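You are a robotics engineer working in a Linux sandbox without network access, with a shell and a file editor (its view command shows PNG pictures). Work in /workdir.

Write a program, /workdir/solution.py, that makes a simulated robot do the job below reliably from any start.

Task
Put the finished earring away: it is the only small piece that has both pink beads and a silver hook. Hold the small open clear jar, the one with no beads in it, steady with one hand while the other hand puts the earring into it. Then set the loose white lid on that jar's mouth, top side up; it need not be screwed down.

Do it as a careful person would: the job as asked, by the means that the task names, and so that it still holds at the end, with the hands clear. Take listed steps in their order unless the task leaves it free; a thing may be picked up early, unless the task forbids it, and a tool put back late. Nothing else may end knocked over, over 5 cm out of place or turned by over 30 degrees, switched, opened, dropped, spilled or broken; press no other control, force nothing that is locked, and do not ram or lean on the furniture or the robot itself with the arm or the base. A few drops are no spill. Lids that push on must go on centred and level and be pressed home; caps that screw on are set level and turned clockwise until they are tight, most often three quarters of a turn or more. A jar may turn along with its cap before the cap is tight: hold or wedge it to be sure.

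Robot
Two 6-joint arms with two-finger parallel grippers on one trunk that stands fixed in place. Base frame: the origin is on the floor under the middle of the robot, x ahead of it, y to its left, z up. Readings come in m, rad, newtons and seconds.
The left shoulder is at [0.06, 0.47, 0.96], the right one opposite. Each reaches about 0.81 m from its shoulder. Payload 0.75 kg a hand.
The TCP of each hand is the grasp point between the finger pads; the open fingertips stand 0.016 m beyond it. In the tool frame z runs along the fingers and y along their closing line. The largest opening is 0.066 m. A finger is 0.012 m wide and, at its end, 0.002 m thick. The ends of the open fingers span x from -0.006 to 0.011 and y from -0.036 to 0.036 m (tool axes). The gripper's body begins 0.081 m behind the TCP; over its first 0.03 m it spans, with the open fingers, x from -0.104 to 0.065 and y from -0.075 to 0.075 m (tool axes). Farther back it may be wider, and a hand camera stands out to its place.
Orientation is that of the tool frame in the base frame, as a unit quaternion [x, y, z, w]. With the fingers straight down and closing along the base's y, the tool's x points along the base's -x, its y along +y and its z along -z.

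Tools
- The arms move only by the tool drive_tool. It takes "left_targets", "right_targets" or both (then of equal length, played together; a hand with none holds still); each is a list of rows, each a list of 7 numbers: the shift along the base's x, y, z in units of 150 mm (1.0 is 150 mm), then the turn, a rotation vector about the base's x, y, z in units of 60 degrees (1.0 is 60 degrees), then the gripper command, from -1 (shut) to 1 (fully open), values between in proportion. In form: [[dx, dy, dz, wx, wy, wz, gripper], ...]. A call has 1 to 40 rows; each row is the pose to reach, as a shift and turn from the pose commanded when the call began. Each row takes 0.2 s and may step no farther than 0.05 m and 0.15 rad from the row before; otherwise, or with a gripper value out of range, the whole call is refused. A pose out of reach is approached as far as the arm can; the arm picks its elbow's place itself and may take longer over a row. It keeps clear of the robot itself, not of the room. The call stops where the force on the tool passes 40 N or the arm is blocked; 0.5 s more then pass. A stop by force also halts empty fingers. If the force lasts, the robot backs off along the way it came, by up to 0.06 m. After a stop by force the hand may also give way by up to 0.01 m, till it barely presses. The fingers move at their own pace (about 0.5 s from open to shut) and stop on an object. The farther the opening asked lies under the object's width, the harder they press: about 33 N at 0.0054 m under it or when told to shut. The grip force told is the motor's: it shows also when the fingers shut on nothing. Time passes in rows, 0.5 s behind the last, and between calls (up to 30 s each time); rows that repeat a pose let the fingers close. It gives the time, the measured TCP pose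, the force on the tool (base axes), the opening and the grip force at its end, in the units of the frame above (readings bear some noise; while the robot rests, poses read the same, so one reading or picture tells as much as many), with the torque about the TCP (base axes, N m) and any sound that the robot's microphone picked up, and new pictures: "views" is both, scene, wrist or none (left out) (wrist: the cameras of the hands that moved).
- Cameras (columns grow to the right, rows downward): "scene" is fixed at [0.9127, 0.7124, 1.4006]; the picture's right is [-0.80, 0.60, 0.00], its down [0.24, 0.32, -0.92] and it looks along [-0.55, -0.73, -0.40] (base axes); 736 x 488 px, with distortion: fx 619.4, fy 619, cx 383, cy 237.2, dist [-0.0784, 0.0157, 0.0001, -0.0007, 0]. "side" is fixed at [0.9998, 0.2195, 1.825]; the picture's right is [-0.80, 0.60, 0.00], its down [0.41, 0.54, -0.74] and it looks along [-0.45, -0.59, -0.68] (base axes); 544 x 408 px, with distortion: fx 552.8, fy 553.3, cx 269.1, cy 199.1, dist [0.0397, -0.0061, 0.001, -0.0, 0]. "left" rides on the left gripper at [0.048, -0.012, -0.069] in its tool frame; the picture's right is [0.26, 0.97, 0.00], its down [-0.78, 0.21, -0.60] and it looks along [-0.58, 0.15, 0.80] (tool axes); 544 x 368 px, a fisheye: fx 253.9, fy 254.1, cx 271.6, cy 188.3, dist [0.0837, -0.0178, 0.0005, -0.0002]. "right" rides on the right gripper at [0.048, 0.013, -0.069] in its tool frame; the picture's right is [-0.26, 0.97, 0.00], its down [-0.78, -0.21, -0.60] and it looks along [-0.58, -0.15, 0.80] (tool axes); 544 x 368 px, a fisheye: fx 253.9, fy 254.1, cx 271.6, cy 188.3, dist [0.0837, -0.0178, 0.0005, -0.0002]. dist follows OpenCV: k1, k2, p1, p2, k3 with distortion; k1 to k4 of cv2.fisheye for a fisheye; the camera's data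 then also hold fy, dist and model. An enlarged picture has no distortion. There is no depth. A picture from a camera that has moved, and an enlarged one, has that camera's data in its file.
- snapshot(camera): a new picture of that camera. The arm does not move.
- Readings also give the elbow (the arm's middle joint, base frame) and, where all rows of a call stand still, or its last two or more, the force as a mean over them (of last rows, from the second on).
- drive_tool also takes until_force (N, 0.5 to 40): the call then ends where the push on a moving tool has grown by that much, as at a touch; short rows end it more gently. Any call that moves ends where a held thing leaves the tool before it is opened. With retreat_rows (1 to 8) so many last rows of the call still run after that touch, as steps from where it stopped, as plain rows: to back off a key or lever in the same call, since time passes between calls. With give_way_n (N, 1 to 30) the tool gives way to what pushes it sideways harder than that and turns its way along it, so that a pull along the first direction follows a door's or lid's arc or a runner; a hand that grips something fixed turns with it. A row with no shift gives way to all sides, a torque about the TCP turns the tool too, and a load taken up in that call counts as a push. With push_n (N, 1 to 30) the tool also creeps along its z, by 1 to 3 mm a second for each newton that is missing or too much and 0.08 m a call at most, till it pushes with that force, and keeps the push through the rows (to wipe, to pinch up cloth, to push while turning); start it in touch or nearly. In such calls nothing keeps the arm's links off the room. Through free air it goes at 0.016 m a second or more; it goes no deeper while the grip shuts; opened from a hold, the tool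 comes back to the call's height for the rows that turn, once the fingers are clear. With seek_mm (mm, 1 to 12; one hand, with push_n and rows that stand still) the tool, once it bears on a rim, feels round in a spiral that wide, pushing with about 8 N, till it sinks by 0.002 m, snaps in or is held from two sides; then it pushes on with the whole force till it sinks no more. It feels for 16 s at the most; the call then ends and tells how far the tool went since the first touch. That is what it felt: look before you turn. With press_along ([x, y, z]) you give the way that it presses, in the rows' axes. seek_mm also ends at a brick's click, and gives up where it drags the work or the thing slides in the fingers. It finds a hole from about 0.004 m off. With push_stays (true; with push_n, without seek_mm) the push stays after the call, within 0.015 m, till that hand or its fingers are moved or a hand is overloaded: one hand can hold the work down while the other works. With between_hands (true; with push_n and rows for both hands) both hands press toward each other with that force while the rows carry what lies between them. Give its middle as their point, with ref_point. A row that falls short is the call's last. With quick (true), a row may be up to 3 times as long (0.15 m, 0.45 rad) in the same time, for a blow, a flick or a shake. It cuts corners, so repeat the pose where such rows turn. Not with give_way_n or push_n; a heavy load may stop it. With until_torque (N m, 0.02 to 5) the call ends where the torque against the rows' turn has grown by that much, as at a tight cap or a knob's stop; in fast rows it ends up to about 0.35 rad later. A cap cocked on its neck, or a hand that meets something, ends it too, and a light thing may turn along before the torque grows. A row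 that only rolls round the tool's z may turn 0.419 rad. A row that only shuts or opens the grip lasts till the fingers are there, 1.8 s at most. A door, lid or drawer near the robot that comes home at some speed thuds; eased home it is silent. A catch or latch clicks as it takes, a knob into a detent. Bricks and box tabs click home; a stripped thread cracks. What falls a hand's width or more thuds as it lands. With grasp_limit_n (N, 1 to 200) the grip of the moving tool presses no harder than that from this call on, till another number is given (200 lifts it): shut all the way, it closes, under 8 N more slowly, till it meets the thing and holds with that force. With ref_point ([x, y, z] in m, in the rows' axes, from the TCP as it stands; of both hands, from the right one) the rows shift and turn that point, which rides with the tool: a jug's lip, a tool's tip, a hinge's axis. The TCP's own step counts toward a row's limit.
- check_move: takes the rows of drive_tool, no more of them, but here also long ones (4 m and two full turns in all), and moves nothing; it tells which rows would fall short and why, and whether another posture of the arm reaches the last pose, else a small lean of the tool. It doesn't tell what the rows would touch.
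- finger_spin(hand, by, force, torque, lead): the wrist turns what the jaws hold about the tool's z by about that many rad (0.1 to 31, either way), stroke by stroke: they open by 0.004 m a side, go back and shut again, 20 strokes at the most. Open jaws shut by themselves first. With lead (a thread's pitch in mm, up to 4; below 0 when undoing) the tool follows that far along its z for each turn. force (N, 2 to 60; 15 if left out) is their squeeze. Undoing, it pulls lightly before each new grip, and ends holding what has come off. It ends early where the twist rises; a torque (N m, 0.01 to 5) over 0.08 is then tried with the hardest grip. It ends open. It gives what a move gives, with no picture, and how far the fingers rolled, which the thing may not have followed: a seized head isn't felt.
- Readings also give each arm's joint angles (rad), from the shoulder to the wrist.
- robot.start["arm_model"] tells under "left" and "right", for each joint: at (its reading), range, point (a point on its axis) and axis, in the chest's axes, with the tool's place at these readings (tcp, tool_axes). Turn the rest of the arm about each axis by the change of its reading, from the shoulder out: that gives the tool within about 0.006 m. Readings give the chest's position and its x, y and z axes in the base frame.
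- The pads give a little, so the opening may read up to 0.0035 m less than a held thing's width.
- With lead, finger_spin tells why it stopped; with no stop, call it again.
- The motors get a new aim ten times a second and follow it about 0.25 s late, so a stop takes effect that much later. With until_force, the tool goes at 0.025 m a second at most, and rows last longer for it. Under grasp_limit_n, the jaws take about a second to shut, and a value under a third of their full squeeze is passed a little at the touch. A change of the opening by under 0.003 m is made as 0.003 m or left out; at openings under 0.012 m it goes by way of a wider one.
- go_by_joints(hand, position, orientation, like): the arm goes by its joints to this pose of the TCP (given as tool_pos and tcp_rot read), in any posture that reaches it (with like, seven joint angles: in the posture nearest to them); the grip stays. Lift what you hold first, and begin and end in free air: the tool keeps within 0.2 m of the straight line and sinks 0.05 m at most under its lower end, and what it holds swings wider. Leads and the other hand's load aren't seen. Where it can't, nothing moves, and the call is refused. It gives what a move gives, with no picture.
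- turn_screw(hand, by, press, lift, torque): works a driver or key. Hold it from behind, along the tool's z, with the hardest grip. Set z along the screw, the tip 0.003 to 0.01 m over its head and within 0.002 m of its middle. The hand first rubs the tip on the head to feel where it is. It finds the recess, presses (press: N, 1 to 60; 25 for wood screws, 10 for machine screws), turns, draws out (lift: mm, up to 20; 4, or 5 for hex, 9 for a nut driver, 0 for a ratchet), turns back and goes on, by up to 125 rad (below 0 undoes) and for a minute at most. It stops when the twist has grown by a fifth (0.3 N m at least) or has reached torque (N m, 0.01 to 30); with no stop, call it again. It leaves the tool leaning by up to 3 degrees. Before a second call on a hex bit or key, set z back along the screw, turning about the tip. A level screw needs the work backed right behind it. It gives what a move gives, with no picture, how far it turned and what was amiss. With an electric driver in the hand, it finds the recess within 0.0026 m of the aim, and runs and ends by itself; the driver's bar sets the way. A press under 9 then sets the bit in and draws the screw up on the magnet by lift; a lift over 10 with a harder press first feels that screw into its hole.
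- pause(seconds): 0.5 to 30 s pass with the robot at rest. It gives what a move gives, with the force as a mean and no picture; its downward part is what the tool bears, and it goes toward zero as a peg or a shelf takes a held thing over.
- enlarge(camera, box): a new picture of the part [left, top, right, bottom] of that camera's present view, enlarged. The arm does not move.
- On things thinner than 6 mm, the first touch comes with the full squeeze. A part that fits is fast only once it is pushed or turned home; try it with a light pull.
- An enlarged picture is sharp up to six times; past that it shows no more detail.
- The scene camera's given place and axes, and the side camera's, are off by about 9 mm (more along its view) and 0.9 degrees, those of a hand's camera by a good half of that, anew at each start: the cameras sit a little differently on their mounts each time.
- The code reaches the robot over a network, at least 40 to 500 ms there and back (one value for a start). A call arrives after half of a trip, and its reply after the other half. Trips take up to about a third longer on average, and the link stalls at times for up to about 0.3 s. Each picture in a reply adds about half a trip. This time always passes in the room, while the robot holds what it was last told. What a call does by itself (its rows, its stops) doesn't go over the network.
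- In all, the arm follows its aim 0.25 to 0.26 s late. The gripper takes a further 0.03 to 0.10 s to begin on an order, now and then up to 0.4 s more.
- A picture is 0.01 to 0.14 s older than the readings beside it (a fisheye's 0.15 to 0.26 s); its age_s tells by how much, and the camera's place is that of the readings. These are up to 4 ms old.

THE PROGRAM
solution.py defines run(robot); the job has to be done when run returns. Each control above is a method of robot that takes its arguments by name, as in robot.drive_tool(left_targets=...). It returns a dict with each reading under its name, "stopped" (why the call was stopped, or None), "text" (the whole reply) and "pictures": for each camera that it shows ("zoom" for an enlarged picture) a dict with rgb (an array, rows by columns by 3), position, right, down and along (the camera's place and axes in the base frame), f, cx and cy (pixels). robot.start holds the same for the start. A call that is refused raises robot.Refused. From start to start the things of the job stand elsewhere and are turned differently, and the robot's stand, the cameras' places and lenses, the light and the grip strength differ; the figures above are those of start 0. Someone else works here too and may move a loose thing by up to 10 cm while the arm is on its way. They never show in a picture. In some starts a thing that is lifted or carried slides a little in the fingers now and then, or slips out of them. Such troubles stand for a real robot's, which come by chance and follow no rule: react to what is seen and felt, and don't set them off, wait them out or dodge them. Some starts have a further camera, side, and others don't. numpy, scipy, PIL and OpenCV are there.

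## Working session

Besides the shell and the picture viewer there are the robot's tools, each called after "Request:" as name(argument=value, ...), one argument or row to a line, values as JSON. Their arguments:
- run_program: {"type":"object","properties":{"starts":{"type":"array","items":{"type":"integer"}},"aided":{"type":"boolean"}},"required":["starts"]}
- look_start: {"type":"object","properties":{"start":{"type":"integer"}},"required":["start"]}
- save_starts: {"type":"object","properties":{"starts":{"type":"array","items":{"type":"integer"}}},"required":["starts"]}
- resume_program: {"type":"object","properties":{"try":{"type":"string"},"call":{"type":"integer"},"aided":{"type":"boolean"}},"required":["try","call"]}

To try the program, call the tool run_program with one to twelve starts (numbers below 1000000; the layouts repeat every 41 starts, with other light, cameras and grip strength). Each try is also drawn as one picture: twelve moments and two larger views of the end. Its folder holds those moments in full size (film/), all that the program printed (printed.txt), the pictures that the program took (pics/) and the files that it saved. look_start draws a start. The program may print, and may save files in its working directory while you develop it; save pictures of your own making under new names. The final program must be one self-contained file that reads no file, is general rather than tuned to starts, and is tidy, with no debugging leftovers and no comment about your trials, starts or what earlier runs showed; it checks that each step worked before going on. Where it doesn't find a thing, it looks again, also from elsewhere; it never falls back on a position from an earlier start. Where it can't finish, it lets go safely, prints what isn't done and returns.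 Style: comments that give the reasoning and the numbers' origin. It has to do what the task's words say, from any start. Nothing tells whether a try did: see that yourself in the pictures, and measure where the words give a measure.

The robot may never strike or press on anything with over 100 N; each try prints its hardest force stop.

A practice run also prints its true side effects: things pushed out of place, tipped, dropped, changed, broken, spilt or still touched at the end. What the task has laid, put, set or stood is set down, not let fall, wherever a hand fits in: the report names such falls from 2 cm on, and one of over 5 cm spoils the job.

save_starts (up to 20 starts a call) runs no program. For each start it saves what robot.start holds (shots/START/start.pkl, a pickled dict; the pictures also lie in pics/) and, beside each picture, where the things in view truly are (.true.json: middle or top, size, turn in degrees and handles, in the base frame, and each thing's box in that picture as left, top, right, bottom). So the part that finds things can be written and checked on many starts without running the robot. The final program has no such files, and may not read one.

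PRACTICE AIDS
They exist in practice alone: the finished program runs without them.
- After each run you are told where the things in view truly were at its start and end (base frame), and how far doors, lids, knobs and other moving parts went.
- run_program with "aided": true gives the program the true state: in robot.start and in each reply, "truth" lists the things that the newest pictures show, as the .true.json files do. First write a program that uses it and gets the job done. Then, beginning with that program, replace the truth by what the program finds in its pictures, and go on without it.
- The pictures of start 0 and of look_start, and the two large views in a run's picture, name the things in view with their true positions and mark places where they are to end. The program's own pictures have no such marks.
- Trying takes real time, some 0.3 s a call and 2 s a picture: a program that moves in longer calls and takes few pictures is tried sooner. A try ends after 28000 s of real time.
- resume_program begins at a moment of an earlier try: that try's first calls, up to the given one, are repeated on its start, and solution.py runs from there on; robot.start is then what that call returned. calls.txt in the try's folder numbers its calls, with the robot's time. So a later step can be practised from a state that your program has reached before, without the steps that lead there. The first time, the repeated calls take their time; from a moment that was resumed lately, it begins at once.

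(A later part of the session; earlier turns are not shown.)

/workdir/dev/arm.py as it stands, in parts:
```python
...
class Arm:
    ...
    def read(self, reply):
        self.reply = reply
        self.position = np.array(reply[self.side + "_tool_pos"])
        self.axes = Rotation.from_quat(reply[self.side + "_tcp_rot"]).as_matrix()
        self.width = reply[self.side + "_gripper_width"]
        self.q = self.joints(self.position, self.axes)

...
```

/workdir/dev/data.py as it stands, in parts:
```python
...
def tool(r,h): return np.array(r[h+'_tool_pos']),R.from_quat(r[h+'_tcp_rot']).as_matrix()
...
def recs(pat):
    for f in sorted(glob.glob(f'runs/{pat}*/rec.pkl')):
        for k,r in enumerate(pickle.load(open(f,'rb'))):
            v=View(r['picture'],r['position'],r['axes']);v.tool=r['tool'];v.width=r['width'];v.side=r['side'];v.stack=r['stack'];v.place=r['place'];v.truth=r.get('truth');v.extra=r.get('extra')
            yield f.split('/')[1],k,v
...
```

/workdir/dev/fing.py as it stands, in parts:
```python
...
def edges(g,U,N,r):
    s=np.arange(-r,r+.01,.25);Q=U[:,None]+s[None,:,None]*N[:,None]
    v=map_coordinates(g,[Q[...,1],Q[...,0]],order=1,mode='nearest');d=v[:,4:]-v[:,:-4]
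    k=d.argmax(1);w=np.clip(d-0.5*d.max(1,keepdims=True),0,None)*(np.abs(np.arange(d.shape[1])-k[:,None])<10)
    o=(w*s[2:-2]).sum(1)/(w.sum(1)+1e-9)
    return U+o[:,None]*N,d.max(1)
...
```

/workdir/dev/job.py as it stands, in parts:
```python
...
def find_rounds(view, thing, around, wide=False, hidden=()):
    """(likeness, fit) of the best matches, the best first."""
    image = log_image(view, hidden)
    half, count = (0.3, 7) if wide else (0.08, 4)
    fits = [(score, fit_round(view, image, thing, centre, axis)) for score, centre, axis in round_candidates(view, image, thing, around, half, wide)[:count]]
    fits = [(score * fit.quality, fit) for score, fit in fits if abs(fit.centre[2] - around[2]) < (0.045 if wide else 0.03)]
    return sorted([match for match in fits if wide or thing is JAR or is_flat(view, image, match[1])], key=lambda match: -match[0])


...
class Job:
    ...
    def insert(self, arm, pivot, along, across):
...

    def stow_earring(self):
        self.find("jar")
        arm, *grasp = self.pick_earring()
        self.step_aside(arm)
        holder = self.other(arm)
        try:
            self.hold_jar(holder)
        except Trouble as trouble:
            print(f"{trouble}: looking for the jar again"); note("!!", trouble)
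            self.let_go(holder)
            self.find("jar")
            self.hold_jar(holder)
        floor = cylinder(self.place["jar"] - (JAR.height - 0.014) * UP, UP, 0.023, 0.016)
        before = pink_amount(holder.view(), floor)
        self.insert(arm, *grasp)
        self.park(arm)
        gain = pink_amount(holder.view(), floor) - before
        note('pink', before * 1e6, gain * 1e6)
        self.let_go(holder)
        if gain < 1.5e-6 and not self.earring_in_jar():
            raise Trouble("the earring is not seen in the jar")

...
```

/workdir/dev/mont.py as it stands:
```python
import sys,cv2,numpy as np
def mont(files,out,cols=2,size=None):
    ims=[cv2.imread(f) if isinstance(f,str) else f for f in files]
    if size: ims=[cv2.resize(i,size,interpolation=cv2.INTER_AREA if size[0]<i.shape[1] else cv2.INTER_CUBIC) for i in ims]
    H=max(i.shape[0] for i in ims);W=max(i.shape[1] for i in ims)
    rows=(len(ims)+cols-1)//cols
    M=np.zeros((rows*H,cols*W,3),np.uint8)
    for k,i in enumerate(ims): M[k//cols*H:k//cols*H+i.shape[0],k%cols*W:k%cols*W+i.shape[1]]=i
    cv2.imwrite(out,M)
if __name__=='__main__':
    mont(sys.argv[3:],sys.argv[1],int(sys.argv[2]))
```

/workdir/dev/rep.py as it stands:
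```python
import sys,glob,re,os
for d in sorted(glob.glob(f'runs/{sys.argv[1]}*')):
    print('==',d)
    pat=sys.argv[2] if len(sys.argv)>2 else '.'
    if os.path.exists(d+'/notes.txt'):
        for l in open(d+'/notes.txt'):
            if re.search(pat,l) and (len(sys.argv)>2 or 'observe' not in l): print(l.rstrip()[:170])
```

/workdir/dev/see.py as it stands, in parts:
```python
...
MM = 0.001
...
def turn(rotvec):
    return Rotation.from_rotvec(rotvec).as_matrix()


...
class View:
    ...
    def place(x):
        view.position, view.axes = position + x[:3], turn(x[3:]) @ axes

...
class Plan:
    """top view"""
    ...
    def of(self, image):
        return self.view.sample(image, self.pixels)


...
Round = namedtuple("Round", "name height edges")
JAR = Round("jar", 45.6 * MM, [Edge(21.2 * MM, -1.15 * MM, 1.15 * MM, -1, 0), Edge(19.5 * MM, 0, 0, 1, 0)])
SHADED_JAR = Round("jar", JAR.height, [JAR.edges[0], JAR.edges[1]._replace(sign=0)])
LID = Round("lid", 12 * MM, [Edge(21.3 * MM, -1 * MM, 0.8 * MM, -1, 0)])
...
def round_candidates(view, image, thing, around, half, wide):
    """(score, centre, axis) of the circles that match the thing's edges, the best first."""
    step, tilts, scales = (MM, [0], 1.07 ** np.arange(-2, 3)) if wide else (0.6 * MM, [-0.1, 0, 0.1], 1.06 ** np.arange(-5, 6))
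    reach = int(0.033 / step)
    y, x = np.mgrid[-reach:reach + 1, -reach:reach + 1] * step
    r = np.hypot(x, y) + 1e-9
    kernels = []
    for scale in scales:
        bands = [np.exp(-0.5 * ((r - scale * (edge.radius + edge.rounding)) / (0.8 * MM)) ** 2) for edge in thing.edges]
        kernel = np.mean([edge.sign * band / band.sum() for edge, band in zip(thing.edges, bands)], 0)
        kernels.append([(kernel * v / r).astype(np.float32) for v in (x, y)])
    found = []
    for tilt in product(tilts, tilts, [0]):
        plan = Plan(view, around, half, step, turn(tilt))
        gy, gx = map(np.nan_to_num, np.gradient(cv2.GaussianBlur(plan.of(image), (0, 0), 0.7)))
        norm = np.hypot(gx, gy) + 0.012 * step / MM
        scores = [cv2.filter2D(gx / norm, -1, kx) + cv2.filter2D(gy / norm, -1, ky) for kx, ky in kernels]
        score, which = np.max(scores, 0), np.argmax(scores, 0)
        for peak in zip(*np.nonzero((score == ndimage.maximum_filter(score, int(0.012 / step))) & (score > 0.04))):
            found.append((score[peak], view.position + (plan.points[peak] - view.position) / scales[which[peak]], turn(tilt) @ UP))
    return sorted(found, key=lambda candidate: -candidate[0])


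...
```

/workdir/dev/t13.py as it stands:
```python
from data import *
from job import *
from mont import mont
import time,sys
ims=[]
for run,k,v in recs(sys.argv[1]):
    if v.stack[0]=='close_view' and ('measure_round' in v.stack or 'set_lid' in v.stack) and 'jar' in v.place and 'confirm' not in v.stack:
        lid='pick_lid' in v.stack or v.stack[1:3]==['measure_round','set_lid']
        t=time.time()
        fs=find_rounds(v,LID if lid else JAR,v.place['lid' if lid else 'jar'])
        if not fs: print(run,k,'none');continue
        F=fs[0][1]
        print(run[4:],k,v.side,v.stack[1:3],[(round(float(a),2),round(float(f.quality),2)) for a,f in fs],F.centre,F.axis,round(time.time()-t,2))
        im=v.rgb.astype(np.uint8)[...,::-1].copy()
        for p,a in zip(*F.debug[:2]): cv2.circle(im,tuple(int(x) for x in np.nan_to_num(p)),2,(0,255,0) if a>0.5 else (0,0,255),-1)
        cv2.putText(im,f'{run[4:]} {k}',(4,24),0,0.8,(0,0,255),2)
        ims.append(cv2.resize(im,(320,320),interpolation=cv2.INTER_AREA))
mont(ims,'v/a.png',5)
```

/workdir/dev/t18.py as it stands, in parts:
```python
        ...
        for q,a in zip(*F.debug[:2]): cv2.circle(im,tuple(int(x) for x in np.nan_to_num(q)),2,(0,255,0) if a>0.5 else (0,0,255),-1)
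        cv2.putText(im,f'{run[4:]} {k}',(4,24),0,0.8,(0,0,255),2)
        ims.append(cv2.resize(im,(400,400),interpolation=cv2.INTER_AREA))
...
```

Request:
run_program(
  starts=[22,37,9],
  aided=true,
)

```text
start 22: the program ran to its end; ended at 103 s after 43 calls; force stops 0; side effects: none; picture: runs/035_start22/film.png
truly, at the start (base frame, m): spare bead jar middle [0.475, -0.089, 0.789], turned 51.0 degrees; bead earring middle [0.406, -0.151, 0.761], turned -164.0 degrees; jar lid middle [0.43, 0.17, 0.766], turned -90.0 degrees; bead drop middle [0.4, -0.136, 0.763], turned to -60.6 degrees (shut -125.0, open 125.0); round-nose pliers handle middle [0.532, -0.055, 0.766], turned to -0.0 degrees (shut 0.0, open 15.0); round-nose pliers middle [0.557, -0.052, 0.766], turned -90.0 degrees; sorting dish middle [0.6, -0.2, 0.772], turned -90.0 degrees
truly, at the end (base frame, m): spare bead jar middle [0.471, -0.091, 0.789], turned 47.0 degrees; bead earring middle [0.406, -0.151, 0.761], turned -164.0 degrees; jar lid middle [0.471, -0.091, 0.818], turned 161.0 degrees; sponge middle [0.58, -0.48, 0.776]; sorting dish middle [0.58, 0.38, 0.772], turned -90.0 degrees; bead drop middle [0.4, -0.136, 0.763], turned to -60.6 degrees (shut -125.0, open 125.0); head pin middle [0.576, 0.263, 0.761], turned 169.0 degrees; brass bangle middle [0.62, -0.37, 0.762], turned -90.0 degrees; sorting dish middle [0.6, -0.2, 0.772], turned -90.0 degrees; water jug middle [0.63, -0.625, 0.832], turned -70.0 degrees; steel bangle middle [0.65, -0.285, 0.762], turned -90.0 degrees; sorting dish middle [0.66, 0.47, 0.772], turned -90.0 degrees
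truly, parts that move: bead drop turns from -125 (shut) to 125 (open) degrees: -60.6 at the start, -60.6 to -60.6 on the way, -60.6 at the end; round-nose pliers handle turns from 0 (shut) to 15 (open) degrees: -0 at the start, -0 to -0 on the way, -0 at the end; flat-nose pliers handle turns from 0 (shut) to 24 (open) degrees: -0 at the start, -0 to -0 on the way, -0 at the end; kitchen scale tare button slides from 0 (shut) to 2 (open) mm: -0 at the start, -0 to -0 on the way, -0 at the end

start 37: the program ran to its end; ended at 90 s after 36 calls; force stops 0; side effects: none; picture: runs/035_start37/film.png
truly, at the start (base frame, m): spare bead jar middle [0.511, -0.057, 0.789], turned 116.0 degrees; bead earring middle [0.375, -0.144, 0.761], turned 66.0 degrees; jar lid middle [0.48, 0.12, 0.766], turned -90.0 degrees; bead drop middle [0.39, -0.149, 0.763], turned to -60.6 degrees (shut -125.0, open 125.0); round-nose pliers handle middle [0.582, -0.105, 0.766], turned to -0.0 degrees (shut 0.0, open 15.0); round-nose pliers middle [0.607, -0.102, 0.766], turned -90.0 degrees; ear hook middle [0.643, 0.155, 0.761], turned -35.0 degrees; ear hook middle [0.655, 0.076, 0.761], turned -29.0 degrees; sorting dish middle [0.65, -0.25, 0.772], turned -90.0 degrees; ear hook middle [0.671, 0.05, 0.761], turned -5.0 degrees; bead link middle [0.672, 0.063, 0.763], turned 66.0 degrees; ear hook middle [0.683, 0.137, 0.761], turned -151.0 degrees; ear hook middle [0.67, 0.045, 0.761], turned -92.0 degrees; sorting dish middle [0.63, 0.33, 0.772], turned -90.0 degrees; ear hook middle [0.687, 0.141, 0.761], turned -1.0 degrees; ear hook middle [0.671, 0.019, 0.761], turned 9.0 degrees
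truly, at the end (base frame, m): spare bead jar middle [0.515, -0.054, 0.789], turned 116.0 degrees; bead earring middle [0.375, -0.144, 0.761], turned 66.0 degrees; jar lid middle [0.515, -0.054, 0.818], turned -46.0 degrees; bead drop middle [0.39, -0.149, 0.763], turned to -60.6 degrees (shut -125.0, open 125.0); kitchen scale tare button middle [0.574, 0.565, 0.779], slid to -0.0 (shut 0.0, open 0.002); sorting dish middle [0.63, 0.33, 0.772], turned -90.0 degrees; sponge middle [0.63, -0.53, 0.776]; brass bangle middle [0.67, -0.42, 0.762], turned -90.0 degrees; sorting dish middle [0.65, -0.25, 0.772], turned -90.0 degrees; head pin middle [0.622, 0.214, 0.761], turned 164.0 degrees
truly, parts that move: bead drop turns from -125 (shut) to 125 (open) degrees: -60.6 at the start, -60.6 to -60.6 on the way, -60.6 at the end; round-nose pliers handle turns from 0 (shut) to 15 (open) degrees: -0 at the start, -0 to -0 on the way, -0 at the end; kitchen scale tare button slides from 0 (shut) to 2 (open) mm: -0 at the start, -0 to -0 on the way, -0 at the end

start 9: the program ran to its end; ended at 74 s after 34 calls; force stops 0; side effects: none; picture: runs/035_start9/film.png
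truly, at the start (base frame, m): spare bead jar middle [0.358, 0.065, 0.789], turned 154.0 degrees; bead earring middle [0.272, -0.096, 0.761], turned 47.0 degrees; jar lid middle [0.38, 0.17, 0.766], turned -90.0 degrees; bead drop middle [0.286, -0.105, 0.763], turned to -60.6 degrees (shut -125.0, open 125.0); head pin middle [0.518, 0.264, 0.761], turned 160.0 degrees; head pin middle [0.522, 0.264, 0.761], turned 164.0 degrees; head pin middle [0.526, 0.263, 0.761], turned 169.0 degrees; head pin middle [0.531, 0.264, 0.761], turned 174.0 degrees; ear hook middle [0.542, 0.205, 0.761], turned -35.0 degrees; head pin middle [0.535, 0.266, 0.761], turned 178.0 degrees; head pin middle [0.539, 0.263, 0.761], turned -178.0 degrees; head pin middle [0.543, 0.264, 0.761], turned -174.0 degrees; head pin middle [0.547, 0.263, 0.761], turned -169.0 degrees; head pin middle [0.551, 0.265, 0.761], turned -165.0 degrees; head pin middle [0.555, 0.266, 0.761], turned -161.0 degrees; ear hook middle [0.555, 0.126, 0.761], turned -29.0 degrees
truly, at the end (base frame, m): spare bead jar middle [0.353, 0.061, 0.789], turned 151.0 degrees; bead earring middle [0.272, -0.096, 0.761], turned 47.0 degrees; jar lid middle [0.353, 0.061, 0.818], turned -149.0 degrees; sorting dish middle [0.53, 0.38, 0.772], turned -90.0 degrees; sponge middle [0.53, -0.48, 0.776]; head pin middle [0.518, 0.264, 0.761], turned 160.0 degrees; head pin middle [0.522, 0.264, 0.761], turned 164.0 degrees; head pin middle [0.526, 0.263, 0.761], turned 169.0 degrees; head pin middle [0.531, 0.264, 0.761], turned 174.0 degrees; brass bangle middle [0.57, -0.37, 0.762], turned -90.0 degrees; head pin middle [0.535, 0.266, 0.761], turned 178.0 degrees; kitchen scale tare button middle [0.474, 0.615, 0.779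], slid to -0.0 (shut 0.0, open 0.002); head pin middle [0.539, 0.263, 0.761], turned -178.0 degrees; head pin middle [0.543, 0.264, 0.761], turned -174.0 degrees; head pin middle [0.547, 0.263, 0.761], turned -169.0 degrees; head pin middle [0.551, 0.265, 0.761], turned -165.0 degrees
truly, parts that move: bead drop turns from -125 (shut) to 125 (open) degrees: -60.6 at the start, -60.6 to -60.6 on the way, -60.6 at the end; round-nose pliers handle turns from 0 (shut) to 15 (open) degrees: -0 at the start, -0 to -0 on the way, -0 at the end; kitchen scale tare button slides from 0 (shut) to 2 (open) mm: -0 at the start, -0 to -0 on the way, -0 at the end
```

```bash
cd /workdir; python dev/rep.py 035 'plan|ring|hooked|seated|true|!!'; python dev/t13.py 033_start4 | cut -c1-170 | grep insert; python - <<'EOF'
import sys; sys.path.insert(0,'dev')
from data import *
from mont import mont
ims=[]
for run,k,v in recs('033_start4'):
    if 'insert' in v.stack or ('stow_earring'==v.stack[0]):
        im=v.rgb.astype(np.uint8)[...,::-1].copy();cv2.putText(im,f'{k}',(4,24),0,0.8,(0,0,255),2);ims.append(im)
mont(ims,'v/a.png',3)
EOF
```

```text
== runs/035_start22
 observe earring 0.753 [398. -96. 763.]
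 observe earring 0.834 [ 386.6 -123.4  763. ]
 observe earring 0.906 [374.  -58.4 763. ] 0.497 [599.5 127.7 763. ] 0.476 [657.5 164.8 763. ]
 observe earring 0.785 [370.6 -59.5 763. ] 0.478 [600.5 124.9 763. ] 0.462 [660.  161.2 763. ]
 observe earring 0.312 [616.1 125.8 763. ] 0.329 [671.3 176.  763. ] 0.612 [670.  287.5 763. ]
 observe earring 0.333 [613.3 128.7 763. ] 0.331 [668.6 180.2 763. ]
 observe earring 0.971 [370.8 -60.5 763. ] 0.826 [600.1 122.5 763. ] 0.446 [702.1 259.4 763. ]
lid plan ('left', 40, 240, (1, 130), 0.44, 0.46)
   true lid-jar (rad,tan,z) [-30.8  27.1 118. ] jar [475. -89. 789.]
 ring [466.5 -89.8 791.2] twist [ 6.1 -2.4 -0.8] height 105.253 elbow 0.956
   true lid-jar (rad,tan,z) [ 4.1  1.8 72. ] jar [475. -89. 789.]
 ring [475.  -86.4 791.3] twist [ 0.9  0.1 -0.2] height 59.389 elbow 0.617
   true lid-jar (rad,tan,z) [-0.2  1.4 35. ] jar [471. -91. 789.]
 hooked [ 0.  -0.6  0.4] 0.743 0.544
   true lid-jar (rad,tan,z) [ 0.  0. 29.] jar [471. -91. 789.]
 seated [ 0.6 -0.3 -0.6] -0.587 0.582 0.82
== runs/035_start37
 observe earring 0.91 [ 369.7 -125.6  763. ] 0.897 [670.4  49.4 763. ]
 observe earring 0.965 [ 394.4 -156.9  763. ]
 observe earring 0.641 [ 378.3 -111.8  763. ] 0.36 [666.7  58.7 763. ] 0.26 [727.9  98.9 763. ]
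 observe earring 0.328 [666.6  53.8 763. ] 0.187 [719.   98.7 763. ] 0.098 [713.  195.2 763. ] 0.096 [731.  195.7 763. ]
 observe earring 0.608 [ 377.9 -109.9  763. ] 0.367 [666.   58.3 763. ] 0.286 [727.4  99.  763. ]
lid plan ('left', 45, 80, (-1, 130), 0.44, 0.39)
   true lid-jar (rad,tan,z) [-53.9 -43.4 100. ] jar [511. -57. 789.]
 ring [511.7 -59.7 802.9] twist [ 6.1 -3.5  0.8] height 87.303 elbow 1.224
   true lid-jar (rad,tan,z) [-13.9 -24.4  71. ] jar [511. -57. 789.]
 ring [512.8 -57.1 803.3] twist [0.6 0.5 0.3] height 58.055 elbow 0.942
   true lid-jar (rad,tan,z) [-0.6 -0.8 36. ] jar [515. -54. 789.]
 hooked [-0.4  0.5  0. ] 0.75 0.544
   true lid-jar (rad,tan,z) [ 0.  0. 29.] jar [515. -54. 789.]
 seated [-1.3 -0.8 -0.4] -0.265 0.435 0.718
== runs/035_start9
 observe earring 0.746 [639.2 147.9 763. ] 0.103 [664.2 253.6 763. ] 0.098 [628.5 258.2 763. ] 0.078 [670.9 299.8 763. ]
 observe earring 0.913 [ 311.2 -127.4  763. ]
 observe earring 0.303 [575.1 102.6 763. ] 0.258 [636.9 146.3 763. ] 0.265 [642.7 253.6 763. ] 0.285 [663.1 254.3 763. ]
 observe earring 0.234 [ 326.9 -229.   763. ] 0.729 [285.3 -97.6 763. ] 0.074 [648.3 254.5 763. ] 0.1 [668.9 255.6 763. ]
 observe earring 0.329 [575.  103.1 763. ] 0.252 [637.4 147.  763. ] 0.426 [643.2 253.9 763. ] 0.454 [663.3 254.4 763. ]
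lid plan ('left', 25, 180, (1, 130), 0.33, 0.18)
   true lid-jar (rad,tan,z) [-17.2  25.1  97. ] jar [358.  65. 789.]
 ring [360.   66.  802.1] twist [-0.6 -0.8  0.2] height 86.369 elbow 1.614
   true lid-jar (rad,tan,z) [-2.8 17.  70. ] jar [358.  65. 789.]
 ring [357.2  65.4 804.4] twist [ 1.3 -1.8  0.1] height 57.083 elbow 1.602
   true lid-jar (rad,tan,z) [-0.1  1.4 38. ] jar [353.  61. 789.]
 hooked [-0.7 -0.7  0.1] 0.537 0.383
   true lid-jar (rad,tan,z) [ 0.  0. 29.] jar [353.  61. 789.]
 seated [-0.5 -0.5 -0.7] -0.634 1.883 0.778
start4 15 left ['measure_round', 'insert'] [(0.16, 0.58), (0.14, 0.46), (0.12, 0.42), (0.11, 0.4)] [ 0.3523 -0.0431  0.7854] [-0.0152 -0.1816  0.9833] 1.65
start4 27 left ['measure_round', 'insert'] [(0.14, 0.49), (0.14, 0.45), (0.14, 0.45), (0.11, 0.43)] [0.3827 0.0455 0.7969] [0.0304 0.0696 0.9971] 1.09
start4 57 left ['measure_round', 'insert'] [(0.15, 0.47), (0.14, 0.48), (0.13, 0.46), (0.13, 0.48)] [0.3735 0.0509 0.8125] [-0.0028  0.0663  0.9978] 1.37
```

View /workdir/v/a.png

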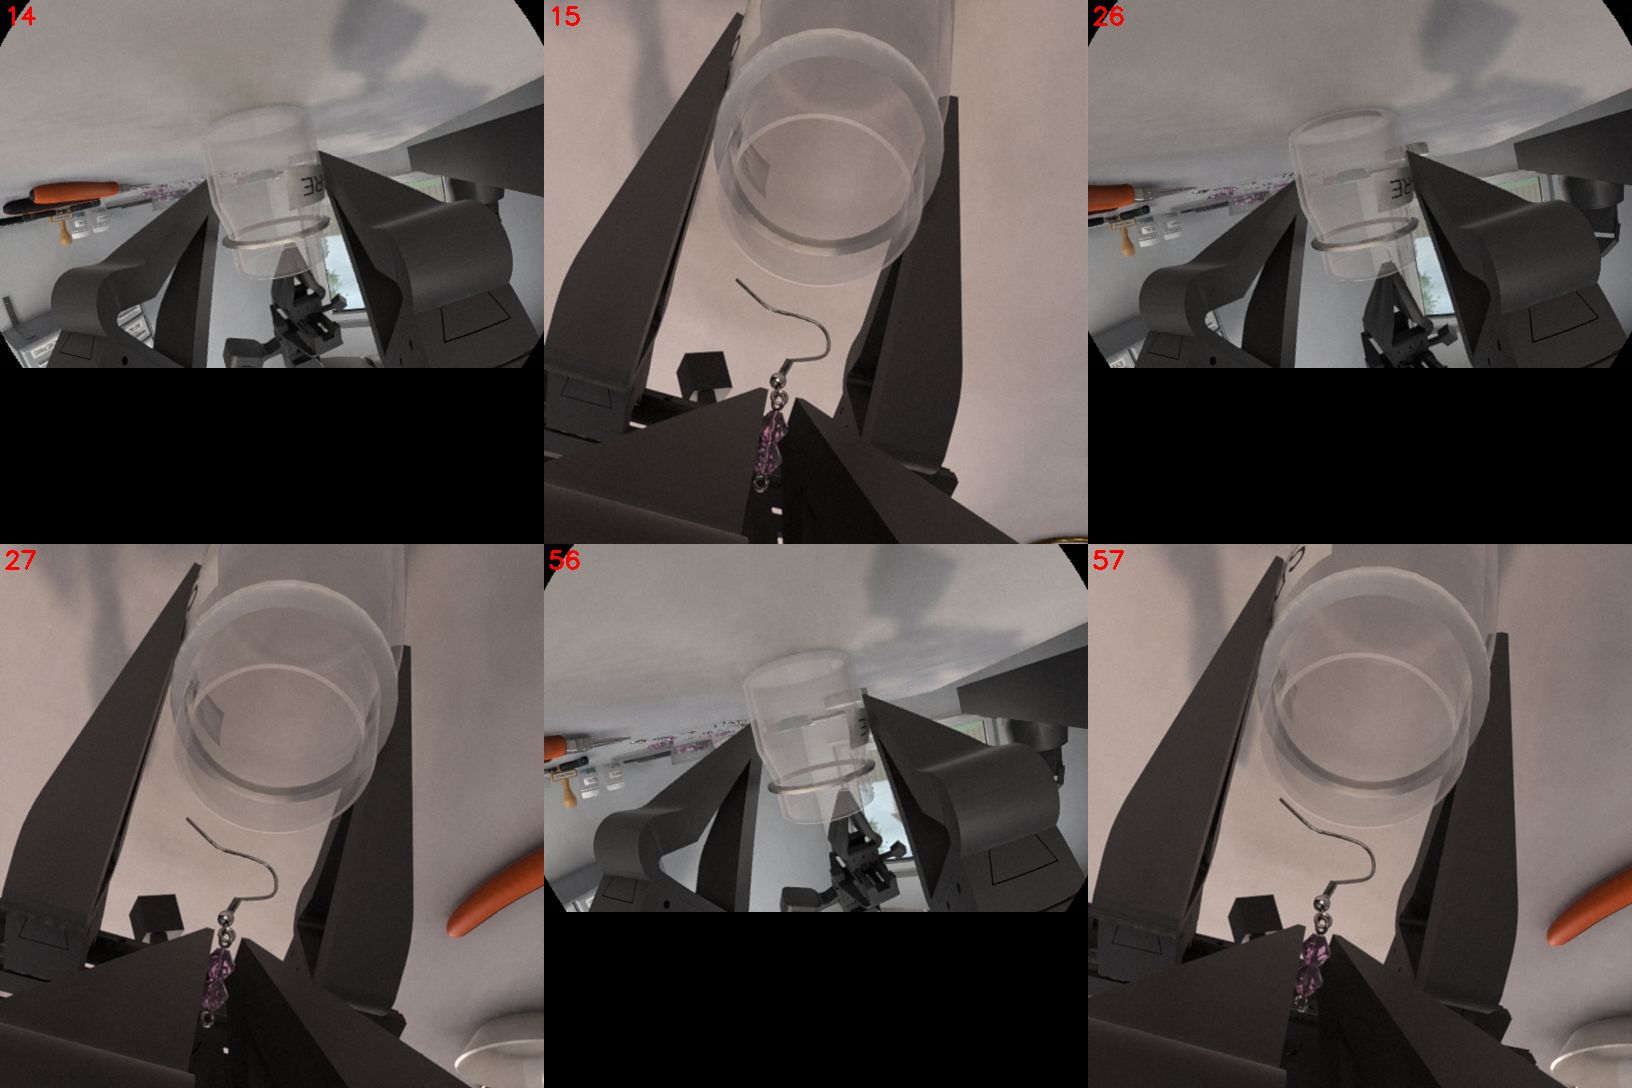

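```bash
cd /workdir; grep -v "drive_tool$\|snapshot$\|enlarge$" runs/033_start4/calls.txt | cut -c1-250; ls runs/033_start4 runs/033_start4/film; python - <<'EOF'
import sys; sys.path.insert(0,'dev')
from data import *
for run,k,v in recs('033_start4'):
    if 15<=k<45: print(k,v.side,v.stack[:3],np.round(v.tool[0],3))
EOF
```

```text
runs/033_start4:
calls.txt
film
film.png
notes.txt
pics
printed.txt
rec.pkl
solution.py

runs/033_start4/film:
00_0s.png
01_22s.png
02_50s.png
03_70s.png
04_102s.png
05_122s.png
06_161s.png
07_191s.png
08_242s.png
09_292s.png
10_373s.png
11_422s.png
15 left ['close_view', 'measure_round', 'insert'] [ 0.352 -0.02   0.879]
16 right ['confirm', 'find', 'stow_earring'] [0.365 0.004 0.92 ]
17 right ['close_view', 'measure_round', 'confirm'] [0.365 0.004 0.92 ]
18 left ['confirm', 'find', 'pick_earring'] [0.418 0.014 0.883]
19 left ['close_view', 'measure_earring', 'confirm'] [0.418 0.014 0.883]
20 left ['close_view', 'measure_earring', 'pick_earring'] [0.412 0.014 0.871]
21 left ['close_view', 'measure_earring', 'pick_earring'] [0.413 0.013 0.812]
22 left ['close_view', 'measure_earring', 'pick_earring'] [0.416 0.015 0.787]
23 left ['close_view', 'measure_earring', 'pick_earring'] [0.416 0.015 0.779]
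24 right ['close_view', 'measure_round', 'hold_jar'] [ 0.329 -0.051  0.859]
25 right ['close_view', 'measure_round', 'hold_jar'] [0.374 0.029 0.838]
26 right ['stow_earring', 'attempt', 'run'] [0.377 0.044 0.788]
27 left ['close_view', 'measure_round', 'insert'] [0.379 0.051 0.877]
28 right ['confirm', 'find', 'stow_earring'] [0.386 0.044 0.937]
29 right ['close_view', 'measure_round', 'confirm'] [0.386 0.044 0.937]
30 right ['confirm', 'find', 'pick_earring'] [0.434 0.009 0.894]
31 right ['close_view', 'measure_earring', 'confirm'] [0.434 0.009 0.894]
32 right ['find', 'pick_earring', 'stow_earring'] [ 0.335 -0.15   1.   ]
33 right ['confirm', 'find', 'pick_earring'] [0.533 0.095 0.88 ]
34 right ['close_view', 'measure_earring', 'confirm'] [0.533 0.095 0.88 ]
35 right ['find', 'pick_earring', 'stow_earring'] [ 0.485 -0.403  1.001]
36 right ['find', 'pick_earring', 'stow_earring'] [ 0.435 -0.681  1.004]
37 right ['find', 'pick_earring', 'stow_earring'] [ 0.246 -0.852  1.004]
38 right ['confirm', 'find', 'pick_earring'] [ 0.083 -1.138  0.896]
39 right ['close_view', 'measure_earring', 'confirm'] [ 0.083 -1.138  0.896]
40 right ['confirm', 'find', 'pick_earring'] [ 0.098 -1.108  0.876]
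41 right ['close_view', 'measure_earring', 'confirm'] [ 0.098 -1.108  0.876]
42 right ['find', 'pick_earring', 'stow_earring'] [ 0.332 -0.17   0.99 ]
43 right ['find', 'pick_earring', 'stow_earring'] [ 0.469 -0.404  0.984]
44 right ['find', 'pick_earring', 'stow_earring'] [ 0.43  -0.678  1.003]
```

View /workdir/runs/033_start4/film.png

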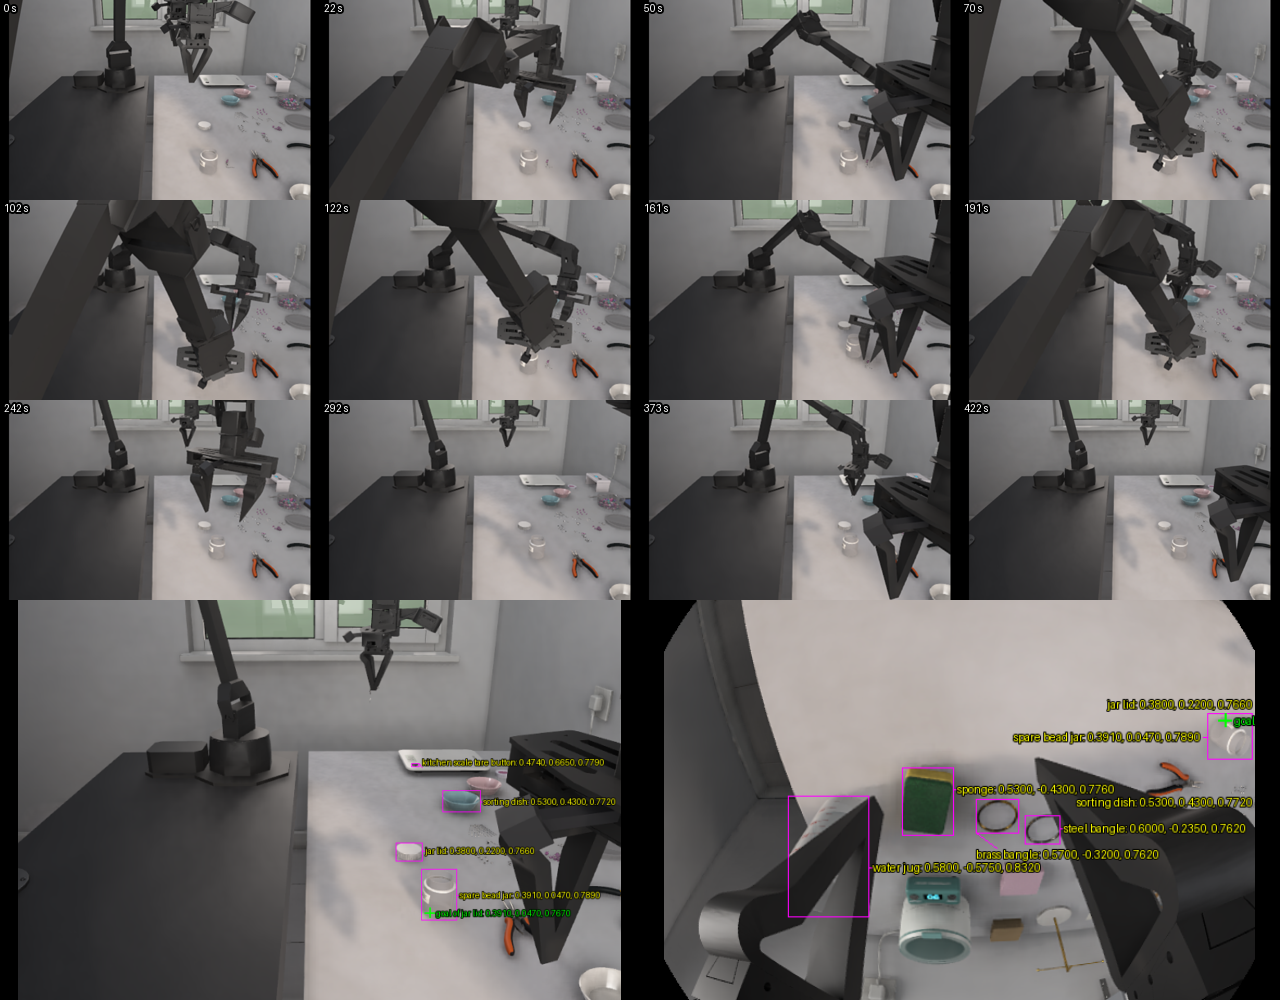

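```bash
cd /workdir; python - <<'EOF'
s=open('dev/see.py').read()
s=s.replace('SHADED_JAR = Round("jar", JAR.height, [JAR.edges[0], JAR.edges[1]._replace(sign=0)])','SHADED_JAR = Round("jar", JAR.height, [edge._replace(sign=0) for edge in JAR.edges])')
old=s[s.index("    reach = int(0.033 / step)"):s.index("        score, which = np.max(scores, 0)")]
new='''    ticks = np.arange(-int(0.033 / step), int(0.033 / step) + 1) * step
    offsets = ticks + 1j * ticks[:, None]
    power = 1 if thing.edges[0].sign else 2
    kernels = []
    for scale in scales:
        bands = [np.exp(-0.5 * ((abs(offsets) - scale * (edge.radius + edge.rounding)) / (0.8 * MM)) ** 2) for edge in thing.edges]
        kernels.append(np.mean([(edge.sign or 1) * band / band.sum() for edge, band in zip(thing.edges, bands)], 0) * np.exp(1j * power * np.angle(offsets)))
    found = []
    for tilt in product(tilts, tilts, [0]):
        plan = Plan(view, around, half, step, turn(tilt))
        gy, gx = map(np.nan_to_num, np.gradient(cv2.GaussianBlur(plan.of(image), (0, 0), 0.7)))
        slope = np.hypot(gx, gy)
        field = slope / (slope + 0.012 * step / MM) * np.exp(1j * power * np.arctan2(gy, gx))
        scores = [sum(cv2.filter2D(np.float32(part(field)), -1, np.float32(part(kernel))) for part in (np.real, np.imag)) for kernel in kernels]
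'''
s=s.replace(old,new)
open('dev/see.py','w').write(s)
s=open('dev/job.py').read()
s=s.replace("if wide or thing is JAR or is_flat","if wide or thing is not LID or is_flat")
open('dev/job.py','w').write(s)
EOF
cat > dev/t13.py <<'EOF'
from data import *
from job import *
from mont import mont
import time,sys
ims=[]
for pat in sys.argv[1:]:
 for run,k,v in recs(pat):
    if v.stack[0]=='close_view' and ('insert' in v.stack or 'hold_jar' in v.stack):
        o=[]
        for th in (JAR,SHADED_JAR):
            fs=find_rounds(v,th,v.place['jar'])
            if not fs: o.append(None);continue
            F=fs[0][1];o.append((round(float(fs[0][0]),2),round(float(F.quality),2),np.round(F.centre*1000).tolist(),np.round(F.axis[:2],2).tolist()))
        print(run[4:],k,v.stack[2],*o)
        im=v.rgb.astype(np.uint8)[...,::-1].copy()
        for p,a in zip(*F.debug[:2]): cv2.circle(im,tuple(int(x) for x in np.nan_to_num(p)),2,(0,255,0) if a>0.5 else (0,0,255),-1)
        cv2.putText(im,f'{run[4:]} {k}',(4,24),0,0.8,(0,0,255),2)
        ims.append(cv2.resize(im,(320,320),interpolation=cv2.INTER_AREA))
mont(ims,'v/a.png',5)
EOF
python dev/t13.py 033; python dev/t18.py 035 | awk 'NR%2==1'
```

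```text
start22 16 hold_jar (0.34, 0.9, [459.0, -100.0, 797.0], [-0.04, -0.05]) (0.39, 0.73, [459.0, -100.0, 797.0], [-0.04, -0.06])
start22 17 hold_jar (0.23, 0.73, [461.0, -104.0, 800.0], [-0.05, -0.04]) (0.26, 0.59, [472.0, -138.0, 791.0], [-0.06, -0.12])
start22 19 insert (0.52, 0.93, [477.0, -90.0, 815.0], [-0.02, -0.04]) (0.52, 0.91, [477.0, -90.0, 815.0], [-0.02, -0.04])
start22 20 insert (0.36, 0.92, [477.0, -90.0, 815.0], [-0.02, -0.04]) (0.47, 0.91, [477.0, -90.0, 815.0], [-0.02, -0.04])
start27 12 hold_jar (0.42, 0.93, [484.0, -117.0, 806.0], [-0.03, -0.02]) (0.38, 0.74, [484.0, -117.0, 806.0], [-0.02, -0.02])
start27 13 hold_jar (0.4, 0.88, [484.0, -118.0, 805.0], [-0.03, -0.02]) (0.35, 0.71, [484.0, -119.0, 805.0], [-0.02, -0.02])
start27 15 insert (0.39, 0.86, [482.0, -121.0, 811.0], [0.02, 0.0]) (0.45, 0.86, [482.0, -121.0, 811.0], [0.02, 0.0])
start27 16 insert (0.32, 0.87, [482.0, -120.0, 811.0], [0.03, -0.01]) (0.44, 0.85, [482.0, -120.0, 811.0], [0.03, -0.01])
start30 21 hold_jar (0.34, 0.82, [382.0, -129.0, 806.0], [0.03, 0.0]) (0.38, 0.73, [382.0, -128.0, 807.0], [0.03, 0.0])
start30 22 hold_jar (0.31, 0.83, [382.0, -129.0, 807.0], [0.03, 0.0]) (0.38, 0.71, [382.0, -128.0, 807.0], [0.03, 0.0])
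start30 24 insert (0.29, 0.88, [377.0, -137.0, 796.0], [-0.08, 0.08]) (0.25, 0.69, [375.0, -132.0, 790.0], [-0.18, 0.09])
start30 25 insert (0.48, 0.91, [373.0, -134.0, 798.0], [-0.08, 0.09]) (0.55, 0.91, [373.0, -134.0, 798.0], [-0.08, 0.09])
start4 12 hold_jar (0.49, 0.94, [349.0, -22.0, 803.0], [0.01, 0.02]) (0.47, 0.78, [349.0, -22.0, 803.0], [0.01, 0.02])
start4 13 hold_jar (0.35, 0.82, [348.0, -22.0, 803.0], [0.01, 0.02]) (0.47, 0.84, [348.0, -22.0, 803.0], [0.02, 0.02])
start4 15 insert (0.16, 0.58, [352.0, -43.0, 785.0], [-0.02, -0.18]) (0.25, 0.48, [353.0, -40.0, 790.0], [0.01, -0.12])
start4 24 hold_jar (0.44, 0.83, [377.0, 48.0, 801.0], [0.02, 0.02]) (0.42, 0.76, [377.0, 48.0, 801.0], [0.02, 0.02])
start4 25 hold_jar (0.39, 0.83, [377.0, 50.0, 803.0], [0.01, 0.02]) (0.43, 0.81, [377.0, 49.0, 802.0], [0.01, 0.02])
start4 27 insert (0.14, 0.49, [383.0, 46.0, 797.0], [0.03, 0.07]) (0.21, 0.42, [382.0, 28.0, 785.0], [0.04, -0.11])
start4 54 hold_jar (0.58, 0.95, [369.0, 56.0, 803.0], [0.01, 0.01]) (0.51, 0.81, [369.0, 56.0, 803.0], [0.01, 0.02])
start4 55 hold_jar (0.37, 0.83, [369.0, 56.0, 802.0], [0.01, 0.02]) (0.43, 0.82, [369.0, 56.0, 802.0], [0.01, 0.02])
start4 57 insert (0.15, 0.47, [373.0, 51.0, 812.0], [-0.0, 0.07]) (0.26, 0.48, [374.0, 39.0, 789.0], [0.01, -0.11])
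start22 14 [0.32, 0.57, 0.74, 0.35, 0.34] 0.54 est [ 1.6 -0.3 34.3] true [ 1.4  0.1 35. ]
start37 12 [0.3, 0.32, 0.66, 0.36, 0.31] 0.54 est [ 1.3  0.  34.8] true [ 0.8 -0.6 36. ]
start9 12 [0.23, 0.4, 0.54, 0.31, 0.26] 0.37 est [ 1.2 -0.1 36.5] true [ 1.4  0.  38. ]
```

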